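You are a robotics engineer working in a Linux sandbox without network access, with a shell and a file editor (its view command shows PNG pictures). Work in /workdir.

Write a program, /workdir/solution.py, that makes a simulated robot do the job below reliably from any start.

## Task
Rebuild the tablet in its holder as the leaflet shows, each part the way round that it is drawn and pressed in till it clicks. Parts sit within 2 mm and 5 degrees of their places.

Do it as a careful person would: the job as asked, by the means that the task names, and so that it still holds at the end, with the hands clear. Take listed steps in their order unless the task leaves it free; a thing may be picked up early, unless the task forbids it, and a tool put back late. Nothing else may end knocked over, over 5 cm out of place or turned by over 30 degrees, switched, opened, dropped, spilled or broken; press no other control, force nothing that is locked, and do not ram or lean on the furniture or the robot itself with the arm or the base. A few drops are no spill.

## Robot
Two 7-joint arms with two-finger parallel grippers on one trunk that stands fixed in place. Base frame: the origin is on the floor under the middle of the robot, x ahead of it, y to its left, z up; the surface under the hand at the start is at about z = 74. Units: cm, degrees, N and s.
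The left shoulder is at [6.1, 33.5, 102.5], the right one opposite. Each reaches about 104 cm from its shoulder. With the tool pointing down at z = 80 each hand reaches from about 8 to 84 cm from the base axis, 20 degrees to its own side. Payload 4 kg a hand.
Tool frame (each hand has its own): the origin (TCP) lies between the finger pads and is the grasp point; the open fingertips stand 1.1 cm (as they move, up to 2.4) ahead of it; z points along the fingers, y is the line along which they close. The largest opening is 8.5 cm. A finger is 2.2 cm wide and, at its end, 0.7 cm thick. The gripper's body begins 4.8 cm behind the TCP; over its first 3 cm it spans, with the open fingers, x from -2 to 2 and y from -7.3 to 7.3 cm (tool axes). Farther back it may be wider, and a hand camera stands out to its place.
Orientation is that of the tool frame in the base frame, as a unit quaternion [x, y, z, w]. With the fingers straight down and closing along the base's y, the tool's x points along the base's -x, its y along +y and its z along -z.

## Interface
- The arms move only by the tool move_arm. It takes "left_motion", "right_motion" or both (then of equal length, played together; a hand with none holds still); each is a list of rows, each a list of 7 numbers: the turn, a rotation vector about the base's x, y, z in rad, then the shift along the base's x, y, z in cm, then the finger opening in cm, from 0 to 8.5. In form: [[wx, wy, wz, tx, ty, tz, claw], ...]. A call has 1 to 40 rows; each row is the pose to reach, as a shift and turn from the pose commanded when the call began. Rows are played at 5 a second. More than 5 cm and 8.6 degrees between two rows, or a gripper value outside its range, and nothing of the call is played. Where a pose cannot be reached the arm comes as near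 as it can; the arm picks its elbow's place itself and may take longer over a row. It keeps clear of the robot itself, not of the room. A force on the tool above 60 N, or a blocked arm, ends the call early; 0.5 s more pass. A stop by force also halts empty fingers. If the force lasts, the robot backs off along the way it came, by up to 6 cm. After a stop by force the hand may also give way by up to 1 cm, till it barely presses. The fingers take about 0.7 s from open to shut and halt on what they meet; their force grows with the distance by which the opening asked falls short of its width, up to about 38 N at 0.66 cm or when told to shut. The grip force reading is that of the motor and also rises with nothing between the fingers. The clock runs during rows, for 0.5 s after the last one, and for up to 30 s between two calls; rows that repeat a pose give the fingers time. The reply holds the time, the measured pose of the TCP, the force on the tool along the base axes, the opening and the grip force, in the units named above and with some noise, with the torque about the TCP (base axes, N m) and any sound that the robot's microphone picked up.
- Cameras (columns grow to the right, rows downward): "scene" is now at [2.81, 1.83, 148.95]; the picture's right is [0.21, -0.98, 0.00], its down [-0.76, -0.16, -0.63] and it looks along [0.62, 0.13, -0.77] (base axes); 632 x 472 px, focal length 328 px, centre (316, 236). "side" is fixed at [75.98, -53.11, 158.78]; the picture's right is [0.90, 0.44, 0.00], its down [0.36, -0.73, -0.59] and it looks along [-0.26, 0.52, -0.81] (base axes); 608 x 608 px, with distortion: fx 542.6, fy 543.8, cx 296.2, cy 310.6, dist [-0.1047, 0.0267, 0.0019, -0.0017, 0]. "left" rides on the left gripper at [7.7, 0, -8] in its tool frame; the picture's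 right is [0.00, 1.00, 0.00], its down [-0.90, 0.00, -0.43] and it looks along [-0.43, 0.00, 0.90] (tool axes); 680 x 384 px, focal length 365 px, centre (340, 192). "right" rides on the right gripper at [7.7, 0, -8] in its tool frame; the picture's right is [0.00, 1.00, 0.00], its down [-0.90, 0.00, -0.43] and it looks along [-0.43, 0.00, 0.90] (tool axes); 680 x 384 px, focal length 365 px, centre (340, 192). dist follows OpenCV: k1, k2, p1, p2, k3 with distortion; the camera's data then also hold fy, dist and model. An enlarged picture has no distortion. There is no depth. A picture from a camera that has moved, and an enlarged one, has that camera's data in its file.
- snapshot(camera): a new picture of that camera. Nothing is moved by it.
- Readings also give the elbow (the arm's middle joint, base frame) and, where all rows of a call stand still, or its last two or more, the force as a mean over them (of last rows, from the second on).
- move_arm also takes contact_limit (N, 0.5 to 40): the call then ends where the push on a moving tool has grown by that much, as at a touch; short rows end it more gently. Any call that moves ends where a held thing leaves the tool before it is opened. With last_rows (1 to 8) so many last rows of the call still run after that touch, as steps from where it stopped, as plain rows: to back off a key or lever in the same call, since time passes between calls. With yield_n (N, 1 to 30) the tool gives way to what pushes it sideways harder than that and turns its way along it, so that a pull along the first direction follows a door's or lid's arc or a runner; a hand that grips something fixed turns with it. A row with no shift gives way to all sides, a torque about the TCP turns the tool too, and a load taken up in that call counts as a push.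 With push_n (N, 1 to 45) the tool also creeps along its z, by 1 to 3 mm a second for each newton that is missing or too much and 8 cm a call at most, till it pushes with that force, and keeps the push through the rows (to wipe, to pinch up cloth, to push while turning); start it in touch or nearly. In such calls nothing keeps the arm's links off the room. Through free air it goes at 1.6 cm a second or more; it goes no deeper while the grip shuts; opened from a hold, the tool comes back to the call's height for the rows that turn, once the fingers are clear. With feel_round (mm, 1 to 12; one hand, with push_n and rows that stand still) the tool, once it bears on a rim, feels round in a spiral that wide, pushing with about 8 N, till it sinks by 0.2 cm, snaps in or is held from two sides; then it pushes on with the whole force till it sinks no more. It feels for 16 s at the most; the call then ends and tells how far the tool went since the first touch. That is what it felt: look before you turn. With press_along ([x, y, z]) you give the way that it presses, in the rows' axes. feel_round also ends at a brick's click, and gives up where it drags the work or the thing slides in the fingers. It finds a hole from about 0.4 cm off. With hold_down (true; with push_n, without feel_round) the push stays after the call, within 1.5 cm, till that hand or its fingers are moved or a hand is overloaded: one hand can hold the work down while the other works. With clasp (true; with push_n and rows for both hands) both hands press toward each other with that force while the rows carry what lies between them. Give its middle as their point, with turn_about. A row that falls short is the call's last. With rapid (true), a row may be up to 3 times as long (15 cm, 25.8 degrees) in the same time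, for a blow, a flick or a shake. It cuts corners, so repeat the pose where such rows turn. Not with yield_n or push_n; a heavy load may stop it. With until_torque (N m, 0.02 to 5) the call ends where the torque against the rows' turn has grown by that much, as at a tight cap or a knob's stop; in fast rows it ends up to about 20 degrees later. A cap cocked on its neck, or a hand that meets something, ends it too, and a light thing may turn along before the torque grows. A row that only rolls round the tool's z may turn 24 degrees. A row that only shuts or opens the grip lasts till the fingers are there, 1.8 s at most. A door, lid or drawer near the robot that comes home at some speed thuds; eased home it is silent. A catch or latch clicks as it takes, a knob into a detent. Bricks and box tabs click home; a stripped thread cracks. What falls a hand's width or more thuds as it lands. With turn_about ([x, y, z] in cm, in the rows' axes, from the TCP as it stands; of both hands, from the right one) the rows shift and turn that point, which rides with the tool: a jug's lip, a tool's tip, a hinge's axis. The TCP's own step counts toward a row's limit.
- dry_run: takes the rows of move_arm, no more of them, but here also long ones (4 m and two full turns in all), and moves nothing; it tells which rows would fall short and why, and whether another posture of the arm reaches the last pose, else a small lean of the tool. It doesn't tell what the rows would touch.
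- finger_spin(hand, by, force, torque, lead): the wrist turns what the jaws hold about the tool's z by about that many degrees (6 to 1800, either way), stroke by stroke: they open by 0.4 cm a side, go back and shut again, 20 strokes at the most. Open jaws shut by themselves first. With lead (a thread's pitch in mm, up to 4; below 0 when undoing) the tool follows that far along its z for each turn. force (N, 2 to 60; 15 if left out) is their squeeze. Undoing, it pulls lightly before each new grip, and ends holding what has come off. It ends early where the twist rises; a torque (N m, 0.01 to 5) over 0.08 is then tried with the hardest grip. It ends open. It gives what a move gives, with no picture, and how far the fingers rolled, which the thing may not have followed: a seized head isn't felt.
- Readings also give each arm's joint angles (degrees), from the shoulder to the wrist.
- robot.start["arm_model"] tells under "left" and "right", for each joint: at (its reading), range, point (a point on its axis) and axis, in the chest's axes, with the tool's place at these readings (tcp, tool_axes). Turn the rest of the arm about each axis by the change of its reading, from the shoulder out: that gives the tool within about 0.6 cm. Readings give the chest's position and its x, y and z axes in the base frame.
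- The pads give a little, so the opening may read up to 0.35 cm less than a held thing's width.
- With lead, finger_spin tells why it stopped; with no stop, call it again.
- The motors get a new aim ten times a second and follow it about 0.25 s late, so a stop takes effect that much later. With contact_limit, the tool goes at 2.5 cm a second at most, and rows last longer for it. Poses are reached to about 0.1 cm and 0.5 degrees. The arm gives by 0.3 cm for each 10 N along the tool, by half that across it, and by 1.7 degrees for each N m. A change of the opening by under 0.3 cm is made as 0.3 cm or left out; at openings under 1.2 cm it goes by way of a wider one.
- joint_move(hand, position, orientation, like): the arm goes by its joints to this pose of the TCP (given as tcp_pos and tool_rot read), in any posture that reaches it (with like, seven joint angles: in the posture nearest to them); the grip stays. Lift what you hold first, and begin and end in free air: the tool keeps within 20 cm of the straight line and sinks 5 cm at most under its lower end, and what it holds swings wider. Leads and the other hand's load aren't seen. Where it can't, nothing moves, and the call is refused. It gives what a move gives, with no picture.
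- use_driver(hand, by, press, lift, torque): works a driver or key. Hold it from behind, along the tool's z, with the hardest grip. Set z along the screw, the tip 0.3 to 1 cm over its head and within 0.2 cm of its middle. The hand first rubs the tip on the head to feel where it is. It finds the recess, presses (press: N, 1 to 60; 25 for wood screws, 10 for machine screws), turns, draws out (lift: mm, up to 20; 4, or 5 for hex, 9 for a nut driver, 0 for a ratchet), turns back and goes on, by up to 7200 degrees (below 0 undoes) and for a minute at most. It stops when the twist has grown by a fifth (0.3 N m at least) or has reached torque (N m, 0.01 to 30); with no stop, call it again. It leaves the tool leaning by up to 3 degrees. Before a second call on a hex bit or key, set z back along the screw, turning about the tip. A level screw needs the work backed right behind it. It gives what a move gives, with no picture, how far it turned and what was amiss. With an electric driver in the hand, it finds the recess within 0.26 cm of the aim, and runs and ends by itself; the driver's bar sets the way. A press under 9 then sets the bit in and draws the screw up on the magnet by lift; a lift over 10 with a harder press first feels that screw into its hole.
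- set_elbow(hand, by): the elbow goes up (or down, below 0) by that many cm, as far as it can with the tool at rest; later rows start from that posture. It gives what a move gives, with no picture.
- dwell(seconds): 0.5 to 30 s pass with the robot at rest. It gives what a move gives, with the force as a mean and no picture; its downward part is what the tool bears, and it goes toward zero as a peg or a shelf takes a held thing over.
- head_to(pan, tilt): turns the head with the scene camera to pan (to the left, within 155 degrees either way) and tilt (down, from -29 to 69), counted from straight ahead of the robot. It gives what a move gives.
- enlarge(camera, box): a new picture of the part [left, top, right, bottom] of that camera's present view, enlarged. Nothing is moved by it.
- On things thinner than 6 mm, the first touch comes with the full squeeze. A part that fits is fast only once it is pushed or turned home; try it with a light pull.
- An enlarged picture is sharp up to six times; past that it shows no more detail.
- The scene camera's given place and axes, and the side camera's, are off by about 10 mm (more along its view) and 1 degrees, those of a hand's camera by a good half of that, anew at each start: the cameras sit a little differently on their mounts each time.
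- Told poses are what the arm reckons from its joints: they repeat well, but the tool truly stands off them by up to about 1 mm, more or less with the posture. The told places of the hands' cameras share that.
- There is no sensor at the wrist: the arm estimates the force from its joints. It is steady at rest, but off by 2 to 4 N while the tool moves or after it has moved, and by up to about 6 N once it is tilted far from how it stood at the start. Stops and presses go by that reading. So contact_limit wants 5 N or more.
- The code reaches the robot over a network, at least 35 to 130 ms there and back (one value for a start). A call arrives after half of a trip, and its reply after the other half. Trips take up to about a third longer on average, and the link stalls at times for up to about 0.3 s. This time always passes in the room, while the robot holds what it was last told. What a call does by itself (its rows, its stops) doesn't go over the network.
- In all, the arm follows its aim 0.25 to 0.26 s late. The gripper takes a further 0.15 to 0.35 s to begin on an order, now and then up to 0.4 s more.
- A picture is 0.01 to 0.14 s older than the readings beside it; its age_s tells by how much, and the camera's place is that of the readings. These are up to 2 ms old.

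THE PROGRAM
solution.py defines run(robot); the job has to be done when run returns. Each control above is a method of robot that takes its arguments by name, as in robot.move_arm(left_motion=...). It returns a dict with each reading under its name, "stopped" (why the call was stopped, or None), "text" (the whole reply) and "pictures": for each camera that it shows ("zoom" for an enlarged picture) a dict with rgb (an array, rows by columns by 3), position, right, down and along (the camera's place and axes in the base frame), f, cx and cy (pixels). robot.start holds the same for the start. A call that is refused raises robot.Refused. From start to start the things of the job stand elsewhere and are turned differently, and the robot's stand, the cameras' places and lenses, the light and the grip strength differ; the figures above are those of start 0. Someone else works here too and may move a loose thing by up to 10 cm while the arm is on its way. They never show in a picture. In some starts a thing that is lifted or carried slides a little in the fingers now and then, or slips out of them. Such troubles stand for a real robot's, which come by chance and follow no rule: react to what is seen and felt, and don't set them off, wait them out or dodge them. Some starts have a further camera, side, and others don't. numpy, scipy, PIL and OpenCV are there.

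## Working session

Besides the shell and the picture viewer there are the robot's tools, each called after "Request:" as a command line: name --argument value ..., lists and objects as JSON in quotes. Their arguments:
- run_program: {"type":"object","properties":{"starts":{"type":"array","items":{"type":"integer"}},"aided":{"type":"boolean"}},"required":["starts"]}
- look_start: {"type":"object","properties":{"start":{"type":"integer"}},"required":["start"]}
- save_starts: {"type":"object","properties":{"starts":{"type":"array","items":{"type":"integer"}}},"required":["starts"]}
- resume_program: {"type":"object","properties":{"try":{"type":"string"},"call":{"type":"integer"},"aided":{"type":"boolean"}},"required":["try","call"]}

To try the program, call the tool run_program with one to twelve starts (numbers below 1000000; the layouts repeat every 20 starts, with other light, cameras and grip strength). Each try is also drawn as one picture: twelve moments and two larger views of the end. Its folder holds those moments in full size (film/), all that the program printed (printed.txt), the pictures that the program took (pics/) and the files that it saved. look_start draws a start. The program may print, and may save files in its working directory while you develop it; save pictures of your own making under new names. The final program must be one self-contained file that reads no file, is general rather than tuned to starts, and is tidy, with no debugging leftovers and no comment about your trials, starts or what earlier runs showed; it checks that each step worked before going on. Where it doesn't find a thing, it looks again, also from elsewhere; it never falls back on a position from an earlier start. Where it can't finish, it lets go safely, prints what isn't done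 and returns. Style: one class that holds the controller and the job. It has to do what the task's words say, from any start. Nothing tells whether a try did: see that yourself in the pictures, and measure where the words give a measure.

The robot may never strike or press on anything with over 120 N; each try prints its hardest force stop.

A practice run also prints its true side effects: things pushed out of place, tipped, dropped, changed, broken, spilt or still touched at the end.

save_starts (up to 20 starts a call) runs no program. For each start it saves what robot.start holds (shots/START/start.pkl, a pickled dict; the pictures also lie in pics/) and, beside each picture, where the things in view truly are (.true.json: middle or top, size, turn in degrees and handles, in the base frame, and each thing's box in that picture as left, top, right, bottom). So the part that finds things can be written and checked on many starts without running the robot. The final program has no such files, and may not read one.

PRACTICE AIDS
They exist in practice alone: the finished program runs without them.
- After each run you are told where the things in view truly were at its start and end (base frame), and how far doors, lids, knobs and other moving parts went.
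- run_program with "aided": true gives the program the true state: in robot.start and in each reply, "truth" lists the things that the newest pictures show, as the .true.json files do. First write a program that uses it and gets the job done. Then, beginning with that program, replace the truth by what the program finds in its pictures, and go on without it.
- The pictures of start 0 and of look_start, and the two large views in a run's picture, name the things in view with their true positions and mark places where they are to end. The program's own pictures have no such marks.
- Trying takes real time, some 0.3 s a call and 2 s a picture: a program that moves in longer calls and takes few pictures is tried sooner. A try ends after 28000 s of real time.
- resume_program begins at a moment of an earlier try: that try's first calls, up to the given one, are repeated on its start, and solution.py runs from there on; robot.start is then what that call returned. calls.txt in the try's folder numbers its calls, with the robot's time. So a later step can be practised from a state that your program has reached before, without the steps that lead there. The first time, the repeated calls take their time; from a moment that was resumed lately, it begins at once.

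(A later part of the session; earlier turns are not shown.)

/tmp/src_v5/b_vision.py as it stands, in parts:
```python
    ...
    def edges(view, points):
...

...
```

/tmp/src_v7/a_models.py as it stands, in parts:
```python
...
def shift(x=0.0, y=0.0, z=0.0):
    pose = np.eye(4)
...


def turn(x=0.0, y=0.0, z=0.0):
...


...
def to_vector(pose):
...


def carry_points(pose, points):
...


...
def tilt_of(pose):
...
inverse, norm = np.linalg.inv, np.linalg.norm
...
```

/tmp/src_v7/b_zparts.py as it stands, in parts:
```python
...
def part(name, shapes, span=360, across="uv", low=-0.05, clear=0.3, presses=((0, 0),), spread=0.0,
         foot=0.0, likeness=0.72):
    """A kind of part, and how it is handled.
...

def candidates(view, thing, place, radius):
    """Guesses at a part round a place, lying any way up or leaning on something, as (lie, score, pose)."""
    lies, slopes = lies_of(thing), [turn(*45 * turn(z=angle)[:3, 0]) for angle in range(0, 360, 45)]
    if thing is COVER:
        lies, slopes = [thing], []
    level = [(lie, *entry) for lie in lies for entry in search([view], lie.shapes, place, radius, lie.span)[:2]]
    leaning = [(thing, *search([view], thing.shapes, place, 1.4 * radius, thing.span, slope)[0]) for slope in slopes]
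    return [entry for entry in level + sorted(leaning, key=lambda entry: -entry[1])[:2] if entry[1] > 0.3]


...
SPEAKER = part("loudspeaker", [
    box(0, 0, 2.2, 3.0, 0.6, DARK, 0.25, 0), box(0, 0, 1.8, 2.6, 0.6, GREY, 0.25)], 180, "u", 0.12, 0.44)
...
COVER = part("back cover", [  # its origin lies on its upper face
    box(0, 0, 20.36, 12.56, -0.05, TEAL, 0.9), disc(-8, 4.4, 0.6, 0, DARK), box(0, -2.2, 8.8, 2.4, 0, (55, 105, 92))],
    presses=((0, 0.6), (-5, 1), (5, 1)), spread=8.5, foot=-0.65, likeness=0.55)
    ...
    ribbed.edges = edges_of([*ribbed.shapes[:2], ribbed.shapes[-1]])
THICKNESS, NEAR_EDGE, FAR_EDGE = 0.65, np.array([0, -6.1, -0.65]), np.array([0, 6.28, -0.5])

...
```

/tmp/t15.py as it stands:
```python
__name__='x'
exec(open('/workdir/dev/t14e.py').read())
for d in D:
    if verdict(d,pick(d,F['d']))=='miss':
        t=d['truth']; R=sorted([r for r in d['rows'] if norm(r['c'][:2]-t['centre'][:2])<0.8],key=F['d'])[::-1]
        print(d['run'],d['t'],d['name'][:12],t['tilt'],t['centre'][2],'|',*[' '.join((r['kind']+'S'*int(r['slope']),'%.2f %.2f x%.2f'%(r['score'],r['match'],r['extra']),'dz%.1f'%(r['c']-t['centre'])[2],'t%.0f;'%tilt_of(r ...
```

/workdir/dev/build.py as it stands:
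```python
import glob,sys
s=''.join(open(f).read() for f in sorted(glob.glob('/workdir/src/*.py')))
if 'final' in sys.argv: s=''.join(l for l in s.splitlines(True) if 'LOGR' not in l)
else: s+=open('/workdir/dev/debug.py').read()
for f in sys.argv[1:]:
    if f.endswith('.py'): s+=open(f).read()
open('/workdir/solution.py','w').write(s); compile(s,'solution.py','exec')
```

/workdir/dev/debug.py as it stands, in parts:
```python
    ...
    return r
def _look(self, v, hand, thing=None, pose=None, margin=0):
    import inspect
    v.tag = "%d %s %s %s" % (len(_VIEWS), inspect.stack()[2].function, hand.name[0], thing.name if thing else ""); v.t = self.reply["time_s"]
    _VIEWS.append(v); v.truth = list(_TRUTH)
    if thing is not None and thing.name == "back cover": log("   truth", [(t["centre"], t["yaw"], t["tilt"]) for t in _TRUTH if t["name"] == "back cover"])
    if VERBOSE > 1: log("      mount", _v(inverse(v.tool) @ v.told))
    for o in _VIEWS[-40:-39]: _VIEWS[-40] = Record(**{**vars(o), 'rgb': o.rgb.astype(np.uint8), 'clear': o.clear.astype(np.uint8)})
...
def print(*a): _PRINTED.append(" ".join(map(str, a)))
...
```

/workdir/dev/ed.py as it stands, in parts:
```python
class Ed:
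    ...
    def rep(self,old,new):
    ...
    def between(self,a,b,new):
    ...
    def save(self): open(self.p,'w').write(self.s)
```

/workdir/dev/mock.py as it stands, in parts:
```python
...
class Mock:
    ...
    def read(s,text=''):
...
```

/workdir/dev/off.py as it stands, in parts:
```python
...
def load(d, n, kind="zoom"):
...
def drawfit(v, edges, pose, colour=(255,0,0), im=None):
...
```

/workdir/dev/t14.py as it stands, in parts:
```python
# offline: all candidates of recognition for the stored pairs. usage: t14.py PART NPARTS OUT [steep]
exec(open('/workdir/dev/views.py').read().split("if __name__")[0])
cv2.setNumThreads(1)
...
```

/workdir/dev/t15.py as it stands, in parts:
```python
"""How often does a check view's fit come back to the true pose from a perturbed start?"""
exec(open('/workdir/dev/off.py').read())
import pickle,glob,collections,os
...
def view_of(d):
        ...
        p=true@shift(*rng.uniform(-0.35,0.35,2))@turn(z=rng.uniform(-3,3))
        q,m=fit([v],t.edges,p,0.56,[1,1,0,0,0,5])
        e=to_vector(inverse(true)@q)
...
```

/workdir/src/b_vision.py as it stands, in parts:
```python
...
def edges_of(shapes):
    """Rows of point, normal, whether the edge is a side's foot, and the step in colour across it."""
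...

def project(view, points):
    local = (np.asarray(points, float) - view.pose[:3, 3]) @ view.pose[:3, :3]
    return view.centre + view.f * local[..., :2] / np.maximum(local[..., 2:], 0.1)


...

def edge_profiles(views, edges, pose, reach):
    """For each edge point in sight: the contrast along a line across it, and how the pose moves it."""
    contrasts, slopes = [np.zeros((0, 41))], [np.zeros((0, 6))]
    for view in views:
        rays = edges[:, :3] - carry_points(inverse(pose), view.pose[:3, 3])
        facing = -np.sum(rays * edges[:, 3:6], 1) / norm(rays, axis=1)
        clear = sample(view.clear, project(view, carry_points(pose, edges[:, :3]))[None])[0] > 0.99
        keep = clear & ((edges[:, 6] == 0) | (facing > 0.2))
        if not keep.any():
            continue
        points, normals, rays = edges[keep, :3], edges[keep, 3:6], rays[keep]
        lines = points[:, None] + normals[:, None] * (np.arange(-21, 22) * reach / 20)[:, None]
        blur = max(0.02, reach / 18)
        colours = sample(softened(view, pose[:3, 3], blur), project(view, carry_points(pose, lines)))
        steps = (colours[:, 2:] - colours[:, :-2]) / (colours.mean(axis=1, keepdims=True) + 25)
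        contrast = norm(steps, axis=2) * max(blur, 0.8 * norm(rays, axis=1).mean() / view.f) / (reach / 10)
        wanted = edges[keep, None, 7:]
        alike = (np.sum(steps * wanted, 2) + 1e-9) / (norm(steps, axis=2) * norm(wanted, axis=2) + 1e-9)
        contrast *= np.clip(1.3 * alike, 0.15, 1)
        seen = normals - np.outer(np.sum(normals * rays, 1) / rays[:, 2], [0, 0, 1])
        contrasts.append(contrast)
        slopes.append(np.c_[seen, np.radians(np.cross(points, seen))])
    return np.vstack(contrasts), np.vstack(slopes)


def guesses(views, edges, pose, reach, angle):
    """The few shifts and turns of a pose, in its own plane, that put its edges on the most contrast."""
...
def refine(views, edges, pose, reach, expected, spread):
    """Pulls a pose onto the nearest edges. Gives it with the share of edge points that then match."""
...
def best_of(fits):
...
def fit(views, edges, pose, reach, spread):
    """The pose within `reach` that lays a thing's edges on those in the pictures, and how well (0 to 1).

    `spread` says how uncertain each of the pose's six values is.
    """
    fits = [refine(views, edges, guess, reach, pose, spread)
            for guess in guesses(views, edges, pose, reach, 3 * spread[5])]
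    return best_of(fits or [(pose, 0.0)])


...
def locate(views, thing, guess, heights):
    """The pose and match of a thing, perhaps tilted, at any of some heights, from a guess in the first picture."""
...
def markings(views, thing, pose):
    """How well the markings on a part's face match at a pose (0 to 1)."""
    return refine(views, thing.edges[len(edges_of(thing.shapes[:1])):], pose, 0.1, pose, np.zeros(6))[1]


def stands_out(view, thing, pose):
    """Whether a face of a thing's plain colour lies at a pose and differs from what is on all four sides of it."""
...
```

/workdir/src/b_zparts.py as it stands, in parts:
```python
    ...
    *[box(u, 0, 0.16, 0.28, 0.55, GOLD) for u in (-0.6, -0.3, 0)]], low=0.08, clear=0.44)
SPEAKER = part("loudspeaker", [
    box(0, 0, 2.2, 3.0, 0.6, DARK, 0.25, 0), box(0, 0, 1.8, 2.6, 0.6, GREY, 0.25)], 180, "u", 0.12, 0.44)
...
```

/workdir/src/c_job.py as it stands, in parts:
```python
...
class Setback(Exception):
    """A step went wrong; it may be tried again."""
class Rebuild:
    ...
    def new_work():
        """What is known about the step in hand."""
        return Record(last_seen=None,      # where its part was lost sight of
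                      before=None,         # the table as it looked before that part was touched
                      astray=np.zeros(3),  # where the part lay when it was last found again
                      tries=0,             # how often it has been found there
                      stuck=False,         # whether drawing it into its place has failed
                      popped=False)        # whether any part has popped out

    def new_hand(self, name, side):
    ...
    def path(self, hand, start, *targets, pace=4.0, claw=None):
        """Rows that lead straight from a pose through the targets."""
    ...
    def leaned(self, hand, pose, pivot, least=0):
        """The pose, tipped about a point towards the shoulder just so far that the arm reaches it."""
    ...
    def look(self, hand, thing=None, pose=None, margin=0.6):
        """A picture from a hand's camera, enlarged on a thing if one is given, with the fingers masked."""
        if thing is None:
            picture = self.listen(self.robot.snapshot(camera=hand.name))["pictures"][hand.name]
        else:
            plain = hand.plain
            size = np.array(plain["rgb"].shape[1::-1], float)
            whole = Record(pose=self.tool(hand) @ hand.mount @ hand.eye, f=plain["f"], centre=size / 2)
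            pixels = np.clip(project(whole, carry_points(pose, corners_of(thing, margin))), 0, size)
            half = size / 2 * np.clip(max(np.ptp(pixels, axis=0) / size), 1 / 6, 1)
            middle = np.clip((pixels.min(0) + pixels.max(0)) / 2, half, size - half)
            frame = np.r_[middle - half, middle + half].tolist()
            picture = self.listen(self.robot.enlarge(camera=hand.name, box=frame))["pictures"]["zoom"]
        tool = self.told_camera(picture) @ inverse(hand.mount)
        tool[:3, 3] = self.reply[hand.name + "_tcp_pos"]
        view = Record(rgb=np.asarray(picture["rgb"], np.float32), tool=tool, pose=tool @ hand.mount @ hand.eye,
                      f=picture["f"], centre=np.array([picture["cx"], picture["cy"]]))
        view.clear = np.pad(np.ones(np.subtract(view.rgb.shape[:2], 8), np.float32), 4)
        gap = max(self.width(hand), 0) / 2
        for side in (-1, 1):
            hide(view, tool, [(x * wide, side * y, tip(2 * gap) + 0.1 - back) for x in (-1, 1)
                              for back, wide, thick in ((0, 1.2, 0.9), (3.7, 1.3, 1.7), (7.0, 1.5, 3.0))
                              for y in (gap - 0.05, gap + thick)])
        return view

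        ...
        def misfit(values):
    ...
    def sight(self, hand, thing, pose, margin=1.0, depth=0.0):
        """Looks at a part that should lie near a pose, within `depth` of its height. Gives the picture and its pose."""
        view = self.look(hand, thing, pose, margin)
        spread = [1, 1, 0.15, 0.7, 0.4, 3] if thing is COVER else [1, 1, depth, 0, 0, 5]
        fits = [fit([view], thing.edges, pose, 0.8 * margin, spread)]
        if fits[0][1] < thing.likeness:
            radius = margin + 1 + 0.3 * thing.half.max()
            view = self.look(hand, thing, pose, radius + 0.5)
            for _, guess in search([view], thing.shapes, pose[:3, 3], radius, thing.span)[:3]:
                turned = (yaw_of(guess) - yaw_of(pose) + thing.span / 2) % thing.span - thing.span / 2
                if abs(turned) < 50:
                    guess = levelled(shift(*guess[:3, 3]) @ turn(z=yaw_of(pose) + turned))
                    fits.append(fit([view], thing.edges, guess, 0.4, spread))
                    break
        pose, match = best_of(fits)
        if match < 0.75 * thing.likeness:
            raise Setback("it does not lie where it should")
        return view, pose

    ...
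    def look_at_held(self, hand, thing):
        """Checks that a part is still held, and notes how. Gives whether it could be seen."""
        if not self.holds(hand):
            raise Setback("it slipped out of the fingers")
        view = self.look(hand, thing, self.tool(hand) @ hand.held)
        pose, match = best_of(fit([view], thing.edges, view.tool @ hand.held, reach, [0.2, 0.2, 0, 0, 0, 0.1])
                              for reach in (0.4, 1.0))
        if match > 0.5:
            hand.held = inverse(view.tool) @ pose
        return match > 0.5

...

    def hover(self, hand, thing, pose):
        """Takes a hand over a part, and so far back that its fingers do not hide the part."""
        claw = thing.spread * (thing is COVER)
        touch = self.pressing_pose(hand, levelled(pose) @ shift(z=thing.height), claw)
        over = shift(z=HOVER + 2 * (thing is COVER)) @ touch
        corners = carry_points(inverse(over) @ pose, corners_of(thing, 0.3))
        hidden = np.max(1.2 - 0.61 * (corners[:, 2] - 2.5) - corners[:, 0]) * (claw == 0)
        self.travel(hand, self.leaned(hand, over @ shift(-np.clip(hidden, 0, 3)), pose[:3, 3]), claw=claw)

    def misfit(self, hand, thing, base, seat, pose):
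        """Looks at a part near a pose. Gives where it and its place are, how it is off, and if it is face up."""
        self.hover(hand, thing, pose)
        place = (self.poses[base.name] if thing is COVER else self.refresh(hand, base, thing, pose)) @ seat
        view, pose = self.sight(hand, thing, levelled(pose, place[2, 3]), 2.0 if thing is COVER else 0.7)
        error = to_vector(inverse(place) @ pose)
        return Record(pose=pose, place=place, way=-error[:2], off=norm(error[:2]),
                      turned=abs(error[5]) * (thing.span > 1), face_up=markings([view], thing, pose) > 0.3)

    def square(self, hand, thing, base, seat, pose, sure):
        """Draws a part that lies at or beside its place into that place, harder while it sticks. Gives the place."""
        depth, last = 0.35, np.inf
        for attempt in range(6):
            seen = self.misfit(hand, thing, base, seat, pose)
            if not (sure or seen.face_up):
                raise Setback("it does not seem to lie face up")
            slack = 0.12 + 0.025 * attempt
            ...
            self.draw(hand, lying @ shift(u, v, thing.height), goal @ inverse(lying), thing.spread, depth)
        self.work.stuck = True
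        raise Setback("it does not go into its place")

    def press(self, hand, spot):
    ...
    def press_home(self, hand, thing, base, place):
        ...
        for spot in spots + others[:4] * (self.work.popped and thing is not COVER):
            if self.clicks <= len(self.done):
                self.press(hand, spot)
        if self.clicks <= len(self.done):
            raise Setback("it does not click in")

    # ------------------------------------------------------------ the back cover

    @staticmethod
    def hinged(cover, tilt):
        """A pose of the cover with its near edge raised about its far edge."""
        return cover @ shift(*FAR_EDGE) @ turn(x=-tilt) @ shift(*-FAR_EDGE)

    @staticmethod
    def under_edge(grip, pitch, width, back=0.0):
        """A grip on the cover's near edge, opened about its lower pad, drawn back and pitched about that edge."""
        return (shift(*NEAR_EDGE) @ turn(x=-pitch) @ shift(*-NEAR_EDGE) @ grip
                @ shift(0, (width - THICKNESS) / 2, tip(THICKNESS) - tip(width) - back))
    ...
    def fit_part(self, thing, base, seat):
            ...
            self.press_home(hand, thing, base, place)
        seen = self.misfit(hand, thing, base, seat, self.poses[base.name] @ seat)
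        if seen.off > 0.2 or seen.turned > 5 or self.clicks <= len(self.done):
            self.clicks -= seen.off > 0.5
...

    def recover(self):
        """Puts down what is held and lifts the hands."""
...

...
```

```bash
cd /workdir && cat dev/ed.py && python3 - <<'E'
import sys; sys.path.insert(0,'/workdir/dev')
from ed import Ed
e=Ed('/workdir/src/b_vision.py')
e.rep('''    fits = [refine(views, edges, guess, reach, pose, spread)
            for guess in guesses(views, edges, pose, reach, 3 * spread[5])]
    return best_of(fits or [(pose, 0.0)])
''','''    return best_of(refine(views, edges, guess, reach, pose, spread)
                   for guess in guesses(views, edges, pose, reach, 3 * spread[5]) + [pose])
''')
e.rep('''def edge_profiles(''','''def without_dots(view, place, size):
    """The picture without the dark dots that are under `size` cm across as seen at a place."""
    across = int(size * view.f / norm(place - view.pose[:3, 3])) | 1
    return cv2.morphologyEx(view.rgb, cv2.MORPH_CLOSE, cv2.getStructuringElement(cv2.MORPH_ELLIPSE, (across, across)))


def edge_profiles(''')
e.rep('''    return refine(views, thing.edges[len(edges_of(thing.shapes[:1])):], pose, 0.1, pose, np.zeros(6))[1]
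''','''    return refine(views, inner_edges(thing), pose, 0.1, pose, np.zeros(6))[1]
''')
e.rep('''def project(view''','''def inner_edges(thing):
    return thing.edges[len(edges_of(thing.shapes[:1])):]


def project(view''')
e.save()
e=Ed('/workdir/src/b_zparts.py')
e.rep('''THICKNESS, NEAR''','''SPEAKER.edges = np.vstack([SPEAKER.edges, *2 * [inner_edges(SPEAKER)]])  # its outline is lost against a dark rim
THICKNESS, NEAR''')
e.save()
e=Ed('/workdir/src/c_job.py')
e.rep('''        view.clear = np.pad(np.ones(np.subtract''','''        if thing is SPEAKER:  # the holes in its grille would pass for edges
            view.rgb = without_dots(view, pose[:3, 3], 0.15)
        view.clear = np.pad(np.ones(np.subtract''')
e.rep("if thing is COVER else [1, 1, depth, 0, 0, 5]","if thing is COVER else [1, 1, depth, 0, 0, 5]")
e.rep('''                      popped=False)        # whether any part has popped out
''','''                      popped=False,        # whether any part has popped out
                      doubted=False)       # whether it has clicked but was then not seen in its place
''')
e.rep('''    def hover(self, hand, thing, pose):
        """Takes a hand over a part, and so far back that its fingers do not hide the part."""''','''    def hover(self, hand, thing, pose, aside):
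        """Takes a hand over a part or `aside` of it, and so far back that its fingers do not hide the part."""''')
e.rep("self.leaned(hand, over @ shift(-np.clip(hidden, 0, 3)), pose[:3, 3]), claw=claw)","self.leaned(hand, over @ shift(-np.clip(hidden, 0, 3), aside), pose[:3, 3]), claw=claw)")
e.rep("def misfit(self, hand, thing, base, seat, pose):","def misfit(self, hand, thing, base, seat, pose, aside=0):")
e.rep("        self.hover(hand, thing, pose)\n","        self.hover(hand, thing, pose, aside)\n")
e.rep('''        self.work.stuck = True
        raise Setback("it does not go into its place")
''','''        if thing is COVER and seen.off < 0.4:  # the tablet may have shifted under it
            return seen.place
        self.work.stuck = True
        raise Setback("it does not go into its place")
''')
e.rep('''        if self.clicks <= len(self.done):
            raise Setback("it does not click in")
''','''        if self.clicks <= len(self.done):
            if not self.work.doubted:
                raise Setback("it does not click in")
            self.clicks += 1  # the click before was its own after all

    def confirm(self, hand, thing, base, seat):
        """Checks that a part has clicked and lies in its place, from either side if need be. Gives its pose."""
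        for aside in (0, 3, -3):
            with suppress(Setback):
                seen = self.misfit(hand, thing, base, seat, self.poses[base.name] @ seat, aside)
                if seen.off < (0.45 if thing is COVER else 0.25) and seen.turned < 5 and self.clicks > len(self.done):
                    return seen.pose
        self.work.doubted = self.clicks > len(self.done)
        self.clicks -= self.work.doubted
        raise Setback("it does not sit right in its place")
''')
e.between('''        seen = self.misfit(hand, thing, base, seat, self.poses[base.name] @ seat)
''','''    def recover(self):''','''        self.poses[thing.name] = self.confirm(hand, thing, base, seat)

''')
e.save()
E
grep -n "def fit_part" -A14 src/c_job.py; ls dev/t14*; sed -n 1,60p dev/t14.py
```

```text
class Ed:
    def __init__(self,p): self.p=p; self.s=open(p).read()
    def rep(self,old,new):
        assert self.s.count(old)==1,(self.s.count(old),old); self.s=self.s.replace(old,new); return self
    def between(self,a,b,new):
        i=self.s.index(a); j=self.s.index(b,i); self.s=self.s[:i]+new+self.s[j:]; return self
    def save(self): open(self.p,'w').write(self.s)
935:    def fit_part(self, thing, base, seat):
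936-        """One attempt at a step, from whatever state the last one left."""
937-        hand = self.nearer_hand(carry_points(self.poses[base.name], seat[:3, 3]))
938-        if self.clicks <= len(self.done):
939-            hand, found = self.lay_in(thing, base, seat)
940-            pose = self.poses[base.name] @ seat if found is None else found
941-            place = self.square(hand, thing, base, shift(z=DETENT) @ seat, pose, found is not None)
942-            self.press_home(hand, thing, base, place)
943-        self.poses[thing.name] = self.confirm(hand, thing, base, seat)
944-
945-    def recover(self):
946-        """Puts down what is held and lifts the hands."""
947-        for hand in self.hands:
948-            if hand.held is not None and self.holds(hand):
949-                with suppress(Setback):
dev/t14.py
dev/t14e.py
dev/t14s.py
# offline: all candidates of recognition for the stored pairs. usage: t14.py PART NPARTS OUT [steep]
exec(open('/workdir/dev/views.py').read().split("if __name__")[0])
cv2.setNumThreads(1)
D=pickle.load(open('/tmp/rec_pairs.pkl','rb')); P={p.name:p for p,_,_ in STEPS}; out=[]
SLOPES=[turn(*45*turn(z=a)[:3,0]) for a in range(0,360,45)]
if 'steep' in sys.argv: D=[d for d in D if d['truth'] and (14<d['truth']['tilt']<175 or d['run']=='35:126' and d['name']=='small camera')]
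for d in D[int(sys.argv[1])::int(sys.argv[2])]:
    views=[unpack(v) for v in d.pop('views')]; thing=P[d['name']]; floor=d['holder'][2,3]; heights=floor+np.arange(-2.1,2,0.4); d['rows']=[]; t0=time.time()
    t1=time.time(); C=candidates(views[0],thing,d['place'],d['radius']); t2=time.time()
    if outside(TABLET.shapes[0],carry_points(inverse(d['holder']),d['place'])[:2])>2: heights=heights[:7]
    for lie,score,guess in C:
        if score<0.3: continue
        pose,match=locate(views,lie,guess,heights)
        d['rows'].append(dict(kind="UP" if lie is thing else "EDGE" if lie.height>thing.height else "DOWN",slope=tilt_of(guess)>1,score=score,match=match,pose=pose,c=carry_points(pose,(0,0,lie.height/2)),
            low=carry_points(pose,corners_of(lie,0))[:,2].min()-floor,extra=markings(views,thing,pose) if lie is thing else stands_out(views[0],lie,pose)))
    d['time']=(t1-t0,t2-t1,time.time()-t2); out.append(d)
    for v in views: v.rgb=v.clear=None
    pickle.dump(out,open('/tmp/%s_%s.pkl'%(sys.argv[3],sys.argv[1]),'wb'))
```

```bash
cd /workdir && sed -i 's/else \[1, 1, depth, 0, 0, 5\]/else [1, 1, depth, 0, 0, 10]/' src/c_job.py && sed -i 's/0.56,\[1,1,0,0,0,5\])/0.56,[1,1,0,0,0,10])/; s/    v=view_of(d); true=d\[.best.\]\[1\]/    v=view_of(d); true=d["best"][1]\n    if t is SPEAKER: v.rgb=without_dots(v,true[:3,3],0.15)/' dev/t15.py && (python3 dev/t15.py > /tmp/o15.txt &) ; head -12 dev/views.py; cat > /tmp/t18.py <<'E'
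exec(open('/workdir/dev/off.py').read())
import pickle
cv2.setNumThreads(1)
def unpack(d):
    v=Record(**d); v.rgb=cv2.imdecode(d['rgb'],1).astype(np.float32); v.clear=cv2.imdecode(d['clear'],0).astype(np.float32); return v
D=[d for d in pickle.load(open('/tmp/rec_pairs.pkl','rb')) if d['name']=='loudspeaker']
new=SPEAKER.edges; old=edges_of(SPEAKER.shapes); print(len(D))
for d in D:
    out=[]
    for mode in (0,1):
        views=[unpack(v) for v in d['views']]; SPEAKER.edges=new if mode else old
        if mode:
            for v in views: v.rgb=without_dots(v,d['place'],0.15)
        heights=d['holder'][2,3]+np.arange(-2.1,2,0.4); rows=[]
        for lie,score,guess in candidates(views[0],SPEAKER,d['place'],d['radius']):
            pose,match=locate(views,lie,guess,heights)
            mk=markings(views,SPEAKER,pose) if lie is SPEAKER else 0
            ok=(score>0.4 and mk>0.45) if lie is SPEAKER else stands_out(views[0],lie,pose)
            if ok and match>0.68: rows.append((score+match+0.4*mk-0.1*(tilt_of(guess)>1),lie,pose,score,match,mk))
        if rows:
            _,lie,pose,score,match,mk=max(rows,key=lambda r:r[0]); c=carry_points(pose,(0,0,lie.height/2))
            out.append('%s s%.2f m%.2f k%.2f tilt %2.0f err %s'%('UP' if lie is SPEAKER else 'EDGE' if lie.height>0.7 else 'DOWN',score,match,mk,tilt_of(pose),'%.2f'%norm(c-d['truth']['centre']) if d['truth'] else '-'))
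        else: out.append('none')
    print(d['run'],d['truth'] and d['truth']['tilt'],' || '.join(out),flush=True)
E
timeout 560 python3 /tmp/t18.py; cat /tmp/o15.txt
```

```text
# usage: views.py RUN COLS SCALE  index|a-b|word ...
exec(open('/workdir/dev/lib.py').read())
def folder(run):
    if run=='-': return sorted(glob.glob('/workdir/runs/*'))[-1]
    n,_,st=run.partition(':')
    return glob.glob('/workdir/runs/%03d_*%s'%(int(n),'start'+st if st else ''))[0]
def load(run):
    run=folder(run)
    V=[Record(**d) for d in pickle.load(open(run+'/views.pkl','rb'))]
    return V
def unpack(v):
    if v.rgb.ndim<3: v.rgb=cv2.imdecode(v.rgb,1).astype(np.float32); v.clear=cv2.imdecode(v.clear,0).astype(np.float32)
45Traceback (most recent call last):
  File "/tmp/t18.py", line 11, in <module>
    views=[unpack(v) for v in d['views']]; SPEAKER.edges=new if mode else old
           ~~~~~~^^^
  File "/tmp/t18.py", line 5, in unpack
    v=Record(**d); v.rgb=cv2.imdecode(d['rgb'],1).astype(np.float32); v.clear=cv2.imdecode(d['clear'],0).astype(np.float32); return v
TypeError: types.SimpleNamespace() argument after ** must be a mapping, not types.SimpleNamespace
```

```bash
cd /workdir && sed -i 's/^def unpack(d):/def unpack(d):\n    d=vars(d)/' /tmp/t18.py && timeout 570 python3 /tmp/t18.py; cat /tmp/o15.txt
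```

```text
45
33:101 50 UP s0.78 m0.96 k0.94 tilt 50 err 0.03 || UP s0.74 m0.74 k0.72 tilt 48 err 0.01
33:101 9 UP s0.81 m0.99 k0.84 tilt  0 err 0.08 || UP s0.85 m0.98 k0.90 tilt  0 err 0.07
33:101 9 UP s0.79 m1.00 k0.73 tilt  0 err 0.02 || UP s0.82 m0.97 k0.70 tilt  0 err 0.05
33:101 0 UP s0.83 m1.05 k0.93 tilt  0 err 0.10 || UP s0.88 m1.02 k0.94 tilt  0 err 0.07
33:101 0 UP s0.83 m1.02 k0.89 tilt  0 err 0.09 || UP s0.88 m1.00 k0.92 tilt  0 err 0.13
33:101 90 UP s0.73 m0.90 k0.84 tilt  0 err 3.35 || UP s0.66 m0.76 k0.72 tilt 11 err 3.48
33:101 90 UP s0.72 m0.85 k0.54 tilt  0 err 3.34 || UP s0.53 m0.83 k0.71 tilt  0 err 4.55
33:101 90 UP s0.72 m0.85 k0.69 tilt  0 err 3.36 || UP s0.54 m0.82 k0.74 tilt  0 err 4.51
33:101 [] UP s0.66 m0.81 k0.63 tilt  0 err - || UP s0.62 m0.79 k0.67 tilt  0 err -
33:101 7 UP s0.82 m1.02 k0.94 tilt  0 err 0.03 || UP s0.83 m1.03 k0.94 tilt  0 err 0.09
33:101 [] UP s0.71 m0.96 k0.83 tilt  0 err - || UP s0.69 m0.90 k0.80 tilt  0 err -
33:106 0 UP s0.72 m1.05 k0.94 tilt  0 err 0.05 || UP s0.77 m0.96 k0.94 tilt  0 err 0.07
33:106 0 UP s0.85 m1.01 k0.78 tilt  0 err 0.15 || UP s0.83 m1.01 k0.83 tilt  0 err 0.16
33:113 3 UP s0.69 m1.03 k0.89 tilt  0 err 0.26 || UP s0.76 m0.98 k0.93 tilt  0 err 0.23
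33:113 0 UP s0.76 m1.05 k0.94 tilt  0 err 0.18 || UP s0.75 m1.01 k0.96 tilt  0 err 0.19
35:121 [] UP s0.50 m0.71 k0.77 tilt 21 err - || none
35:121 [] UP s0.52 m0.74 k0.57 tilt  0 err - || UP s0.51 m0.75 k0.83 tilt 28 err -
35:121 [] none || none
35:121 [] none || none
35:121 [] EDGE s0.48 m0.72 k0.00 tilt  1 err - || none
35:121 [] none || none
35:121 [] none || UP s0.51 m0.71 k0.93 tilt 39 err -
35:121 [] EDGE s0.37 m0.73 k0.00 tilt  0 err - || EDGE s0.40 m0.73 k0.00 tilt  0 err -
35:121 [] none || none
35:121 [] none || none
35:121 [] none || none
main board         n 40 wrong 0  match 1.00 min 0.99
wide shield        n 40 wrong 0  match 0.99 min 0.94
small shield       n 40 wrong 0  match 0.97 min 0.84
large camera       n 40 wrong 0  match 0.92 min 0.85
small camera       n 40 wrong 0  match 0.89 min 0.80
vibration motor    n 40 wrong 0  match 0.98 min 0.95
card reader        n 40 wrong 0  match 0.99 min 0.97
antenna            n 40 wrong 1  match 0.95 min 0.83
charging board     n 40 wrong 0  match 0.92 min 0.84
headphone socket   n 40 wrong 0  match 0.96 min 0.86
loudspeaker        n 40 wrong 0  match 0.81 min 0.76
battery            n 40 wrong 0  match 0.90 min 0.87
white plate        n 40 wrong 0  match 0.99 min 0.91
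camera window      n 40 wrong 0  match 0.95 min 0.84
```

```bash
cd /workdir && python3 - <<'E'
import sys; sys.path.insert(0,'/workdir/dev')
from ed import Ed
e=Ed('/workdir/src/b_vision.py')
e.between('def without_dots(','def edge_profiles(','''def without_dots(view, place, size):
    """A view without the dark dots that are under `size` cm across as seen at a place."""
    across = int(size * view.f / norm(place - view.pose[:3, 3])) | 1
    spot = cv2.getStructuringElement(cv2.MORPH_ELLIPSE, (across, across))
    return Record(**{**vars(view), "rgb": cv2.morphologyEx(view.rgb, cv2.MORPH_CLOSE, spot)})


''')
e.save()
e=Ed('/workdir/src/b_zparts.py')
e.rep('''SPEAKER.edges = np.vstack([SPEAKER.edges, *2 * [inner_edges(SPEAKER)]])  # its outline is lost against a dark rim
''','')
e.rep('''def candidates(''','''def fit_upright(view, thing, pose, reach, spread):
    """The pose and match of a part that is face up."""
    if thing is SPEAKER:  # its holes would pass for edges, and its outline is lost against a dark rim
        return fit([without_dots(view, pose[:3, 3], 0.15)], inner_edges(thing), pose, reach, spread)
    return fit([view], thing.edges, pose, reach, spread)


def candidates(''')
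e.save()
e=Ed('/workdir/src/c_job.py')
e.rep('''        if thing is SPEAKER:  # the holes in its grille would pass for edges
            view.rgb = without_dots(view, pose[:3, 3], 0.15)
''','')
e.rep("fits = [fit([view], thing.edges, pose, 0.8 * margin, spread)]","fits = [fit_upright(view, thing, pose, 0.8 * margin, spread)]")
e.rep("fits.append(fit([view], thing.edges, guess, 0.4, spread))","fits.append(fit_upright(view, thing, guess, 0.4, spread))")
e.rep("best_of(fit([view], thing.edges, view.tool @ hand.held, reach,","best_of(fit_upright(view, thing, view.tool @ hand.held, reach,")
e.save()
e=Ed('/workdir/dev/debug.py')
e.rep("def _look(","""_fu = fit_upright
def fit_upright(view, thing, pose, reach, spread):
    r = _fu(view, thing, pose, reach, spread)
    if getattr(view, "best", (0, 0, -1))[2] < r[1]: view.best = (thing.edges, r[0], r[1], pose)
    return r
def _look(""")
e.save()
E
sed -i 's/^    if t is SPEAKER.*$//; s/q,m=fit(\[v\],t.edges,p,/q,m=fit_upright(v,t,p,/' dev/t15.py
cat > /tmp/t19.py <<'E'
__name__='x'
exec(open('/workdir/dev/t15.py').read())
r=[];r2=[]
for f in sorted(glob.glob('/workdir/runs/036*/views.pkl')+glob.glob('/workdir/runs/031*/views.pkl')):
    V=pickle.load(open(f,'rb'))
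    for i,d in enumerate(V):
        if 'loudspeaker' in d['tag'] and 'best' in d:
            v=view_of(d)
            if 'look_at_held' in d['tag']:
                q,m=best_of(fit_upright(v,SPEAKER,d['best'][3],reach,[0.2,0.2,0,0,0,0.1]) for reach in (0.4,1.0))
                r.append((*to_vector(inverse(d['best'][1])@q)[:2],m,d['best'][2]))
            elif ' sight ' in d['tag'] and ' refresh ' not in V[i-1]['tag']:
                q,m=fit_upright(v,SPEAKER,d['best'][1]@shift(0.4,-0.3,0.1)@turn(z=3),0.8,[1,1,0.3,0,0,10])
                r2.append((*to_vector(inverse(d['best'][1])@q)[[0,1,2,5]],m,d['best'][2]))
r=np.array(r); print(len(r),r.mean(0),r.std(0),r.min(0),r.max(0)); print(r[np.hypot(r[:,0],r[:,1])>0.05])
r=np.array(r2); print(len(r),r.mean(0),r.std(0),r.min(0),r.max(0))
E
python3 /tmp/t19.py; python3 dev/t15.py antenna loud
```

```text
47 [ 0.   -0.    0.92  0.96] [0.03 0.05 0.04 0.02] [-0.01 -0.36  0.7   0.87] [0.18 0.01 0.98 0.98]
[[ 0.18 -0.36  0.7   0.87]]
64 [ 0.   -0.02 -0.05  0.02  0.93  0.96] [0.01 0.02 0.03 0.08 0.01 0.03] [-0.03 -0.08 -0.16 -0.18  0.93  0.81] [0.03 0.02 0.05 0.23 0.98 0.98]
031_start39 191 sight r loudspeaker [-0.17  0.    0.1 ] 0.94 vs 0.84
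031_start39 191 sight r loudspeaker [-0.17  0.    0.11] 0.93 vs 0.84
036_start41 186 sight r loudspeaker [ 0.16 -0.01  0.08] 0.93 vs 0.80
036_start41 186 sight r loudspeaker [ 0.16 -0.01  0.11] 0.93 vs 0.80
036_start47 178 sight r loudspeaker [ 0.16  0.   -0.23] 0.93 vs 0.87
036_start47 178 sight r loudspeaker [ 0.16  0.   -0.19] 0.93 vs 0.87
antenna            n 60 wrong 0  match 0.95 min 0.83
loudspeaker        n 126 wrong 6  match 0.93 min 0.93
```

```bash
cd /workdir && cat > /tmp/t19b.py <<'E'
__name__='x'
exec(open('/workdir/dev/t15.py').read())
for f in sorted(glob.glob('/workdir/runs/036*/views.pkl')+glob.glob('/workdir/runs/031*/views.pkl')):
    V=pickle.load(open(f,'rb'))
    for i,d in enumerate(V):
        if 'loudspeaker' in d['tag'] and 'best' in d and 'look_at_held' in d['tag']:
            v=view_of(d)
            q,m=best_of(fit_upright(v,SPEAKER,d['best'][3],reach,[0.2,0.2,0,0,0,0.1]) for reach in (0.4,1.0))
            if norm((q-d['best'][1])[:2,3])>0.05:
                print(f,d['tag'],to_vector(inverse(d['best'][3])@d['best'][1]),to_vector(inverse(d['best'][3])@q))
                w=without_dots(v,q[:3,3],0.15); E=inner_edges(SPEAKER)
                cv2.imwrite('/workdir/dev/a.png',np.hstack([drawfit(v,E,d['best'][1],(0,255,0)),drawfit(w,E,q)])[...,::-1])
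E
python3 /tmp/t19b.py
```

```text
/workdir/runs/036_start41/views.pkl 163 look_at_held r loudspeaker [ 0.19 -0.01  0.   -0.    0.    0.  ] [ 0.37 -0.37  0.   -0.    0.    0.  ]
```

View /workdir/dev/a.png

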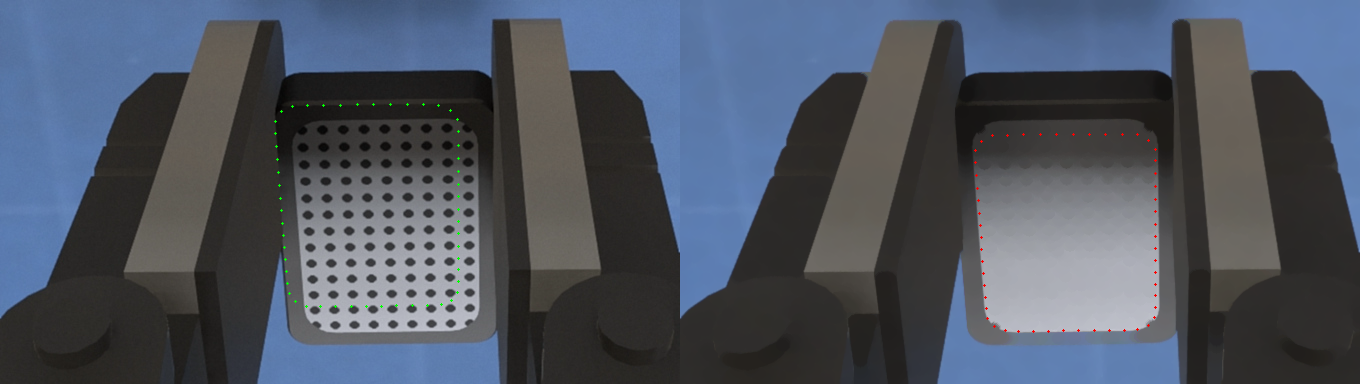

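```bash
cd /workdir
python3 dev/build.py /tmp/p_att.py && timeout 550 python3 dev/mock.py 13 slip=5 row=20 last=6 | tail -5; grep -c CHECK /tmp/mock13/log.txt; grep -n "CRASH\|hook\|GAVE" /tmp/mock13/log.txt | head; python3 dev/build.py
```

```text
2 lines; [] ['The tablet is rebuilt.']
small shield: it slipped out of the fingers
The tablet is rebuilt.
seated 9 of 17 t 548.599999999991
19
```

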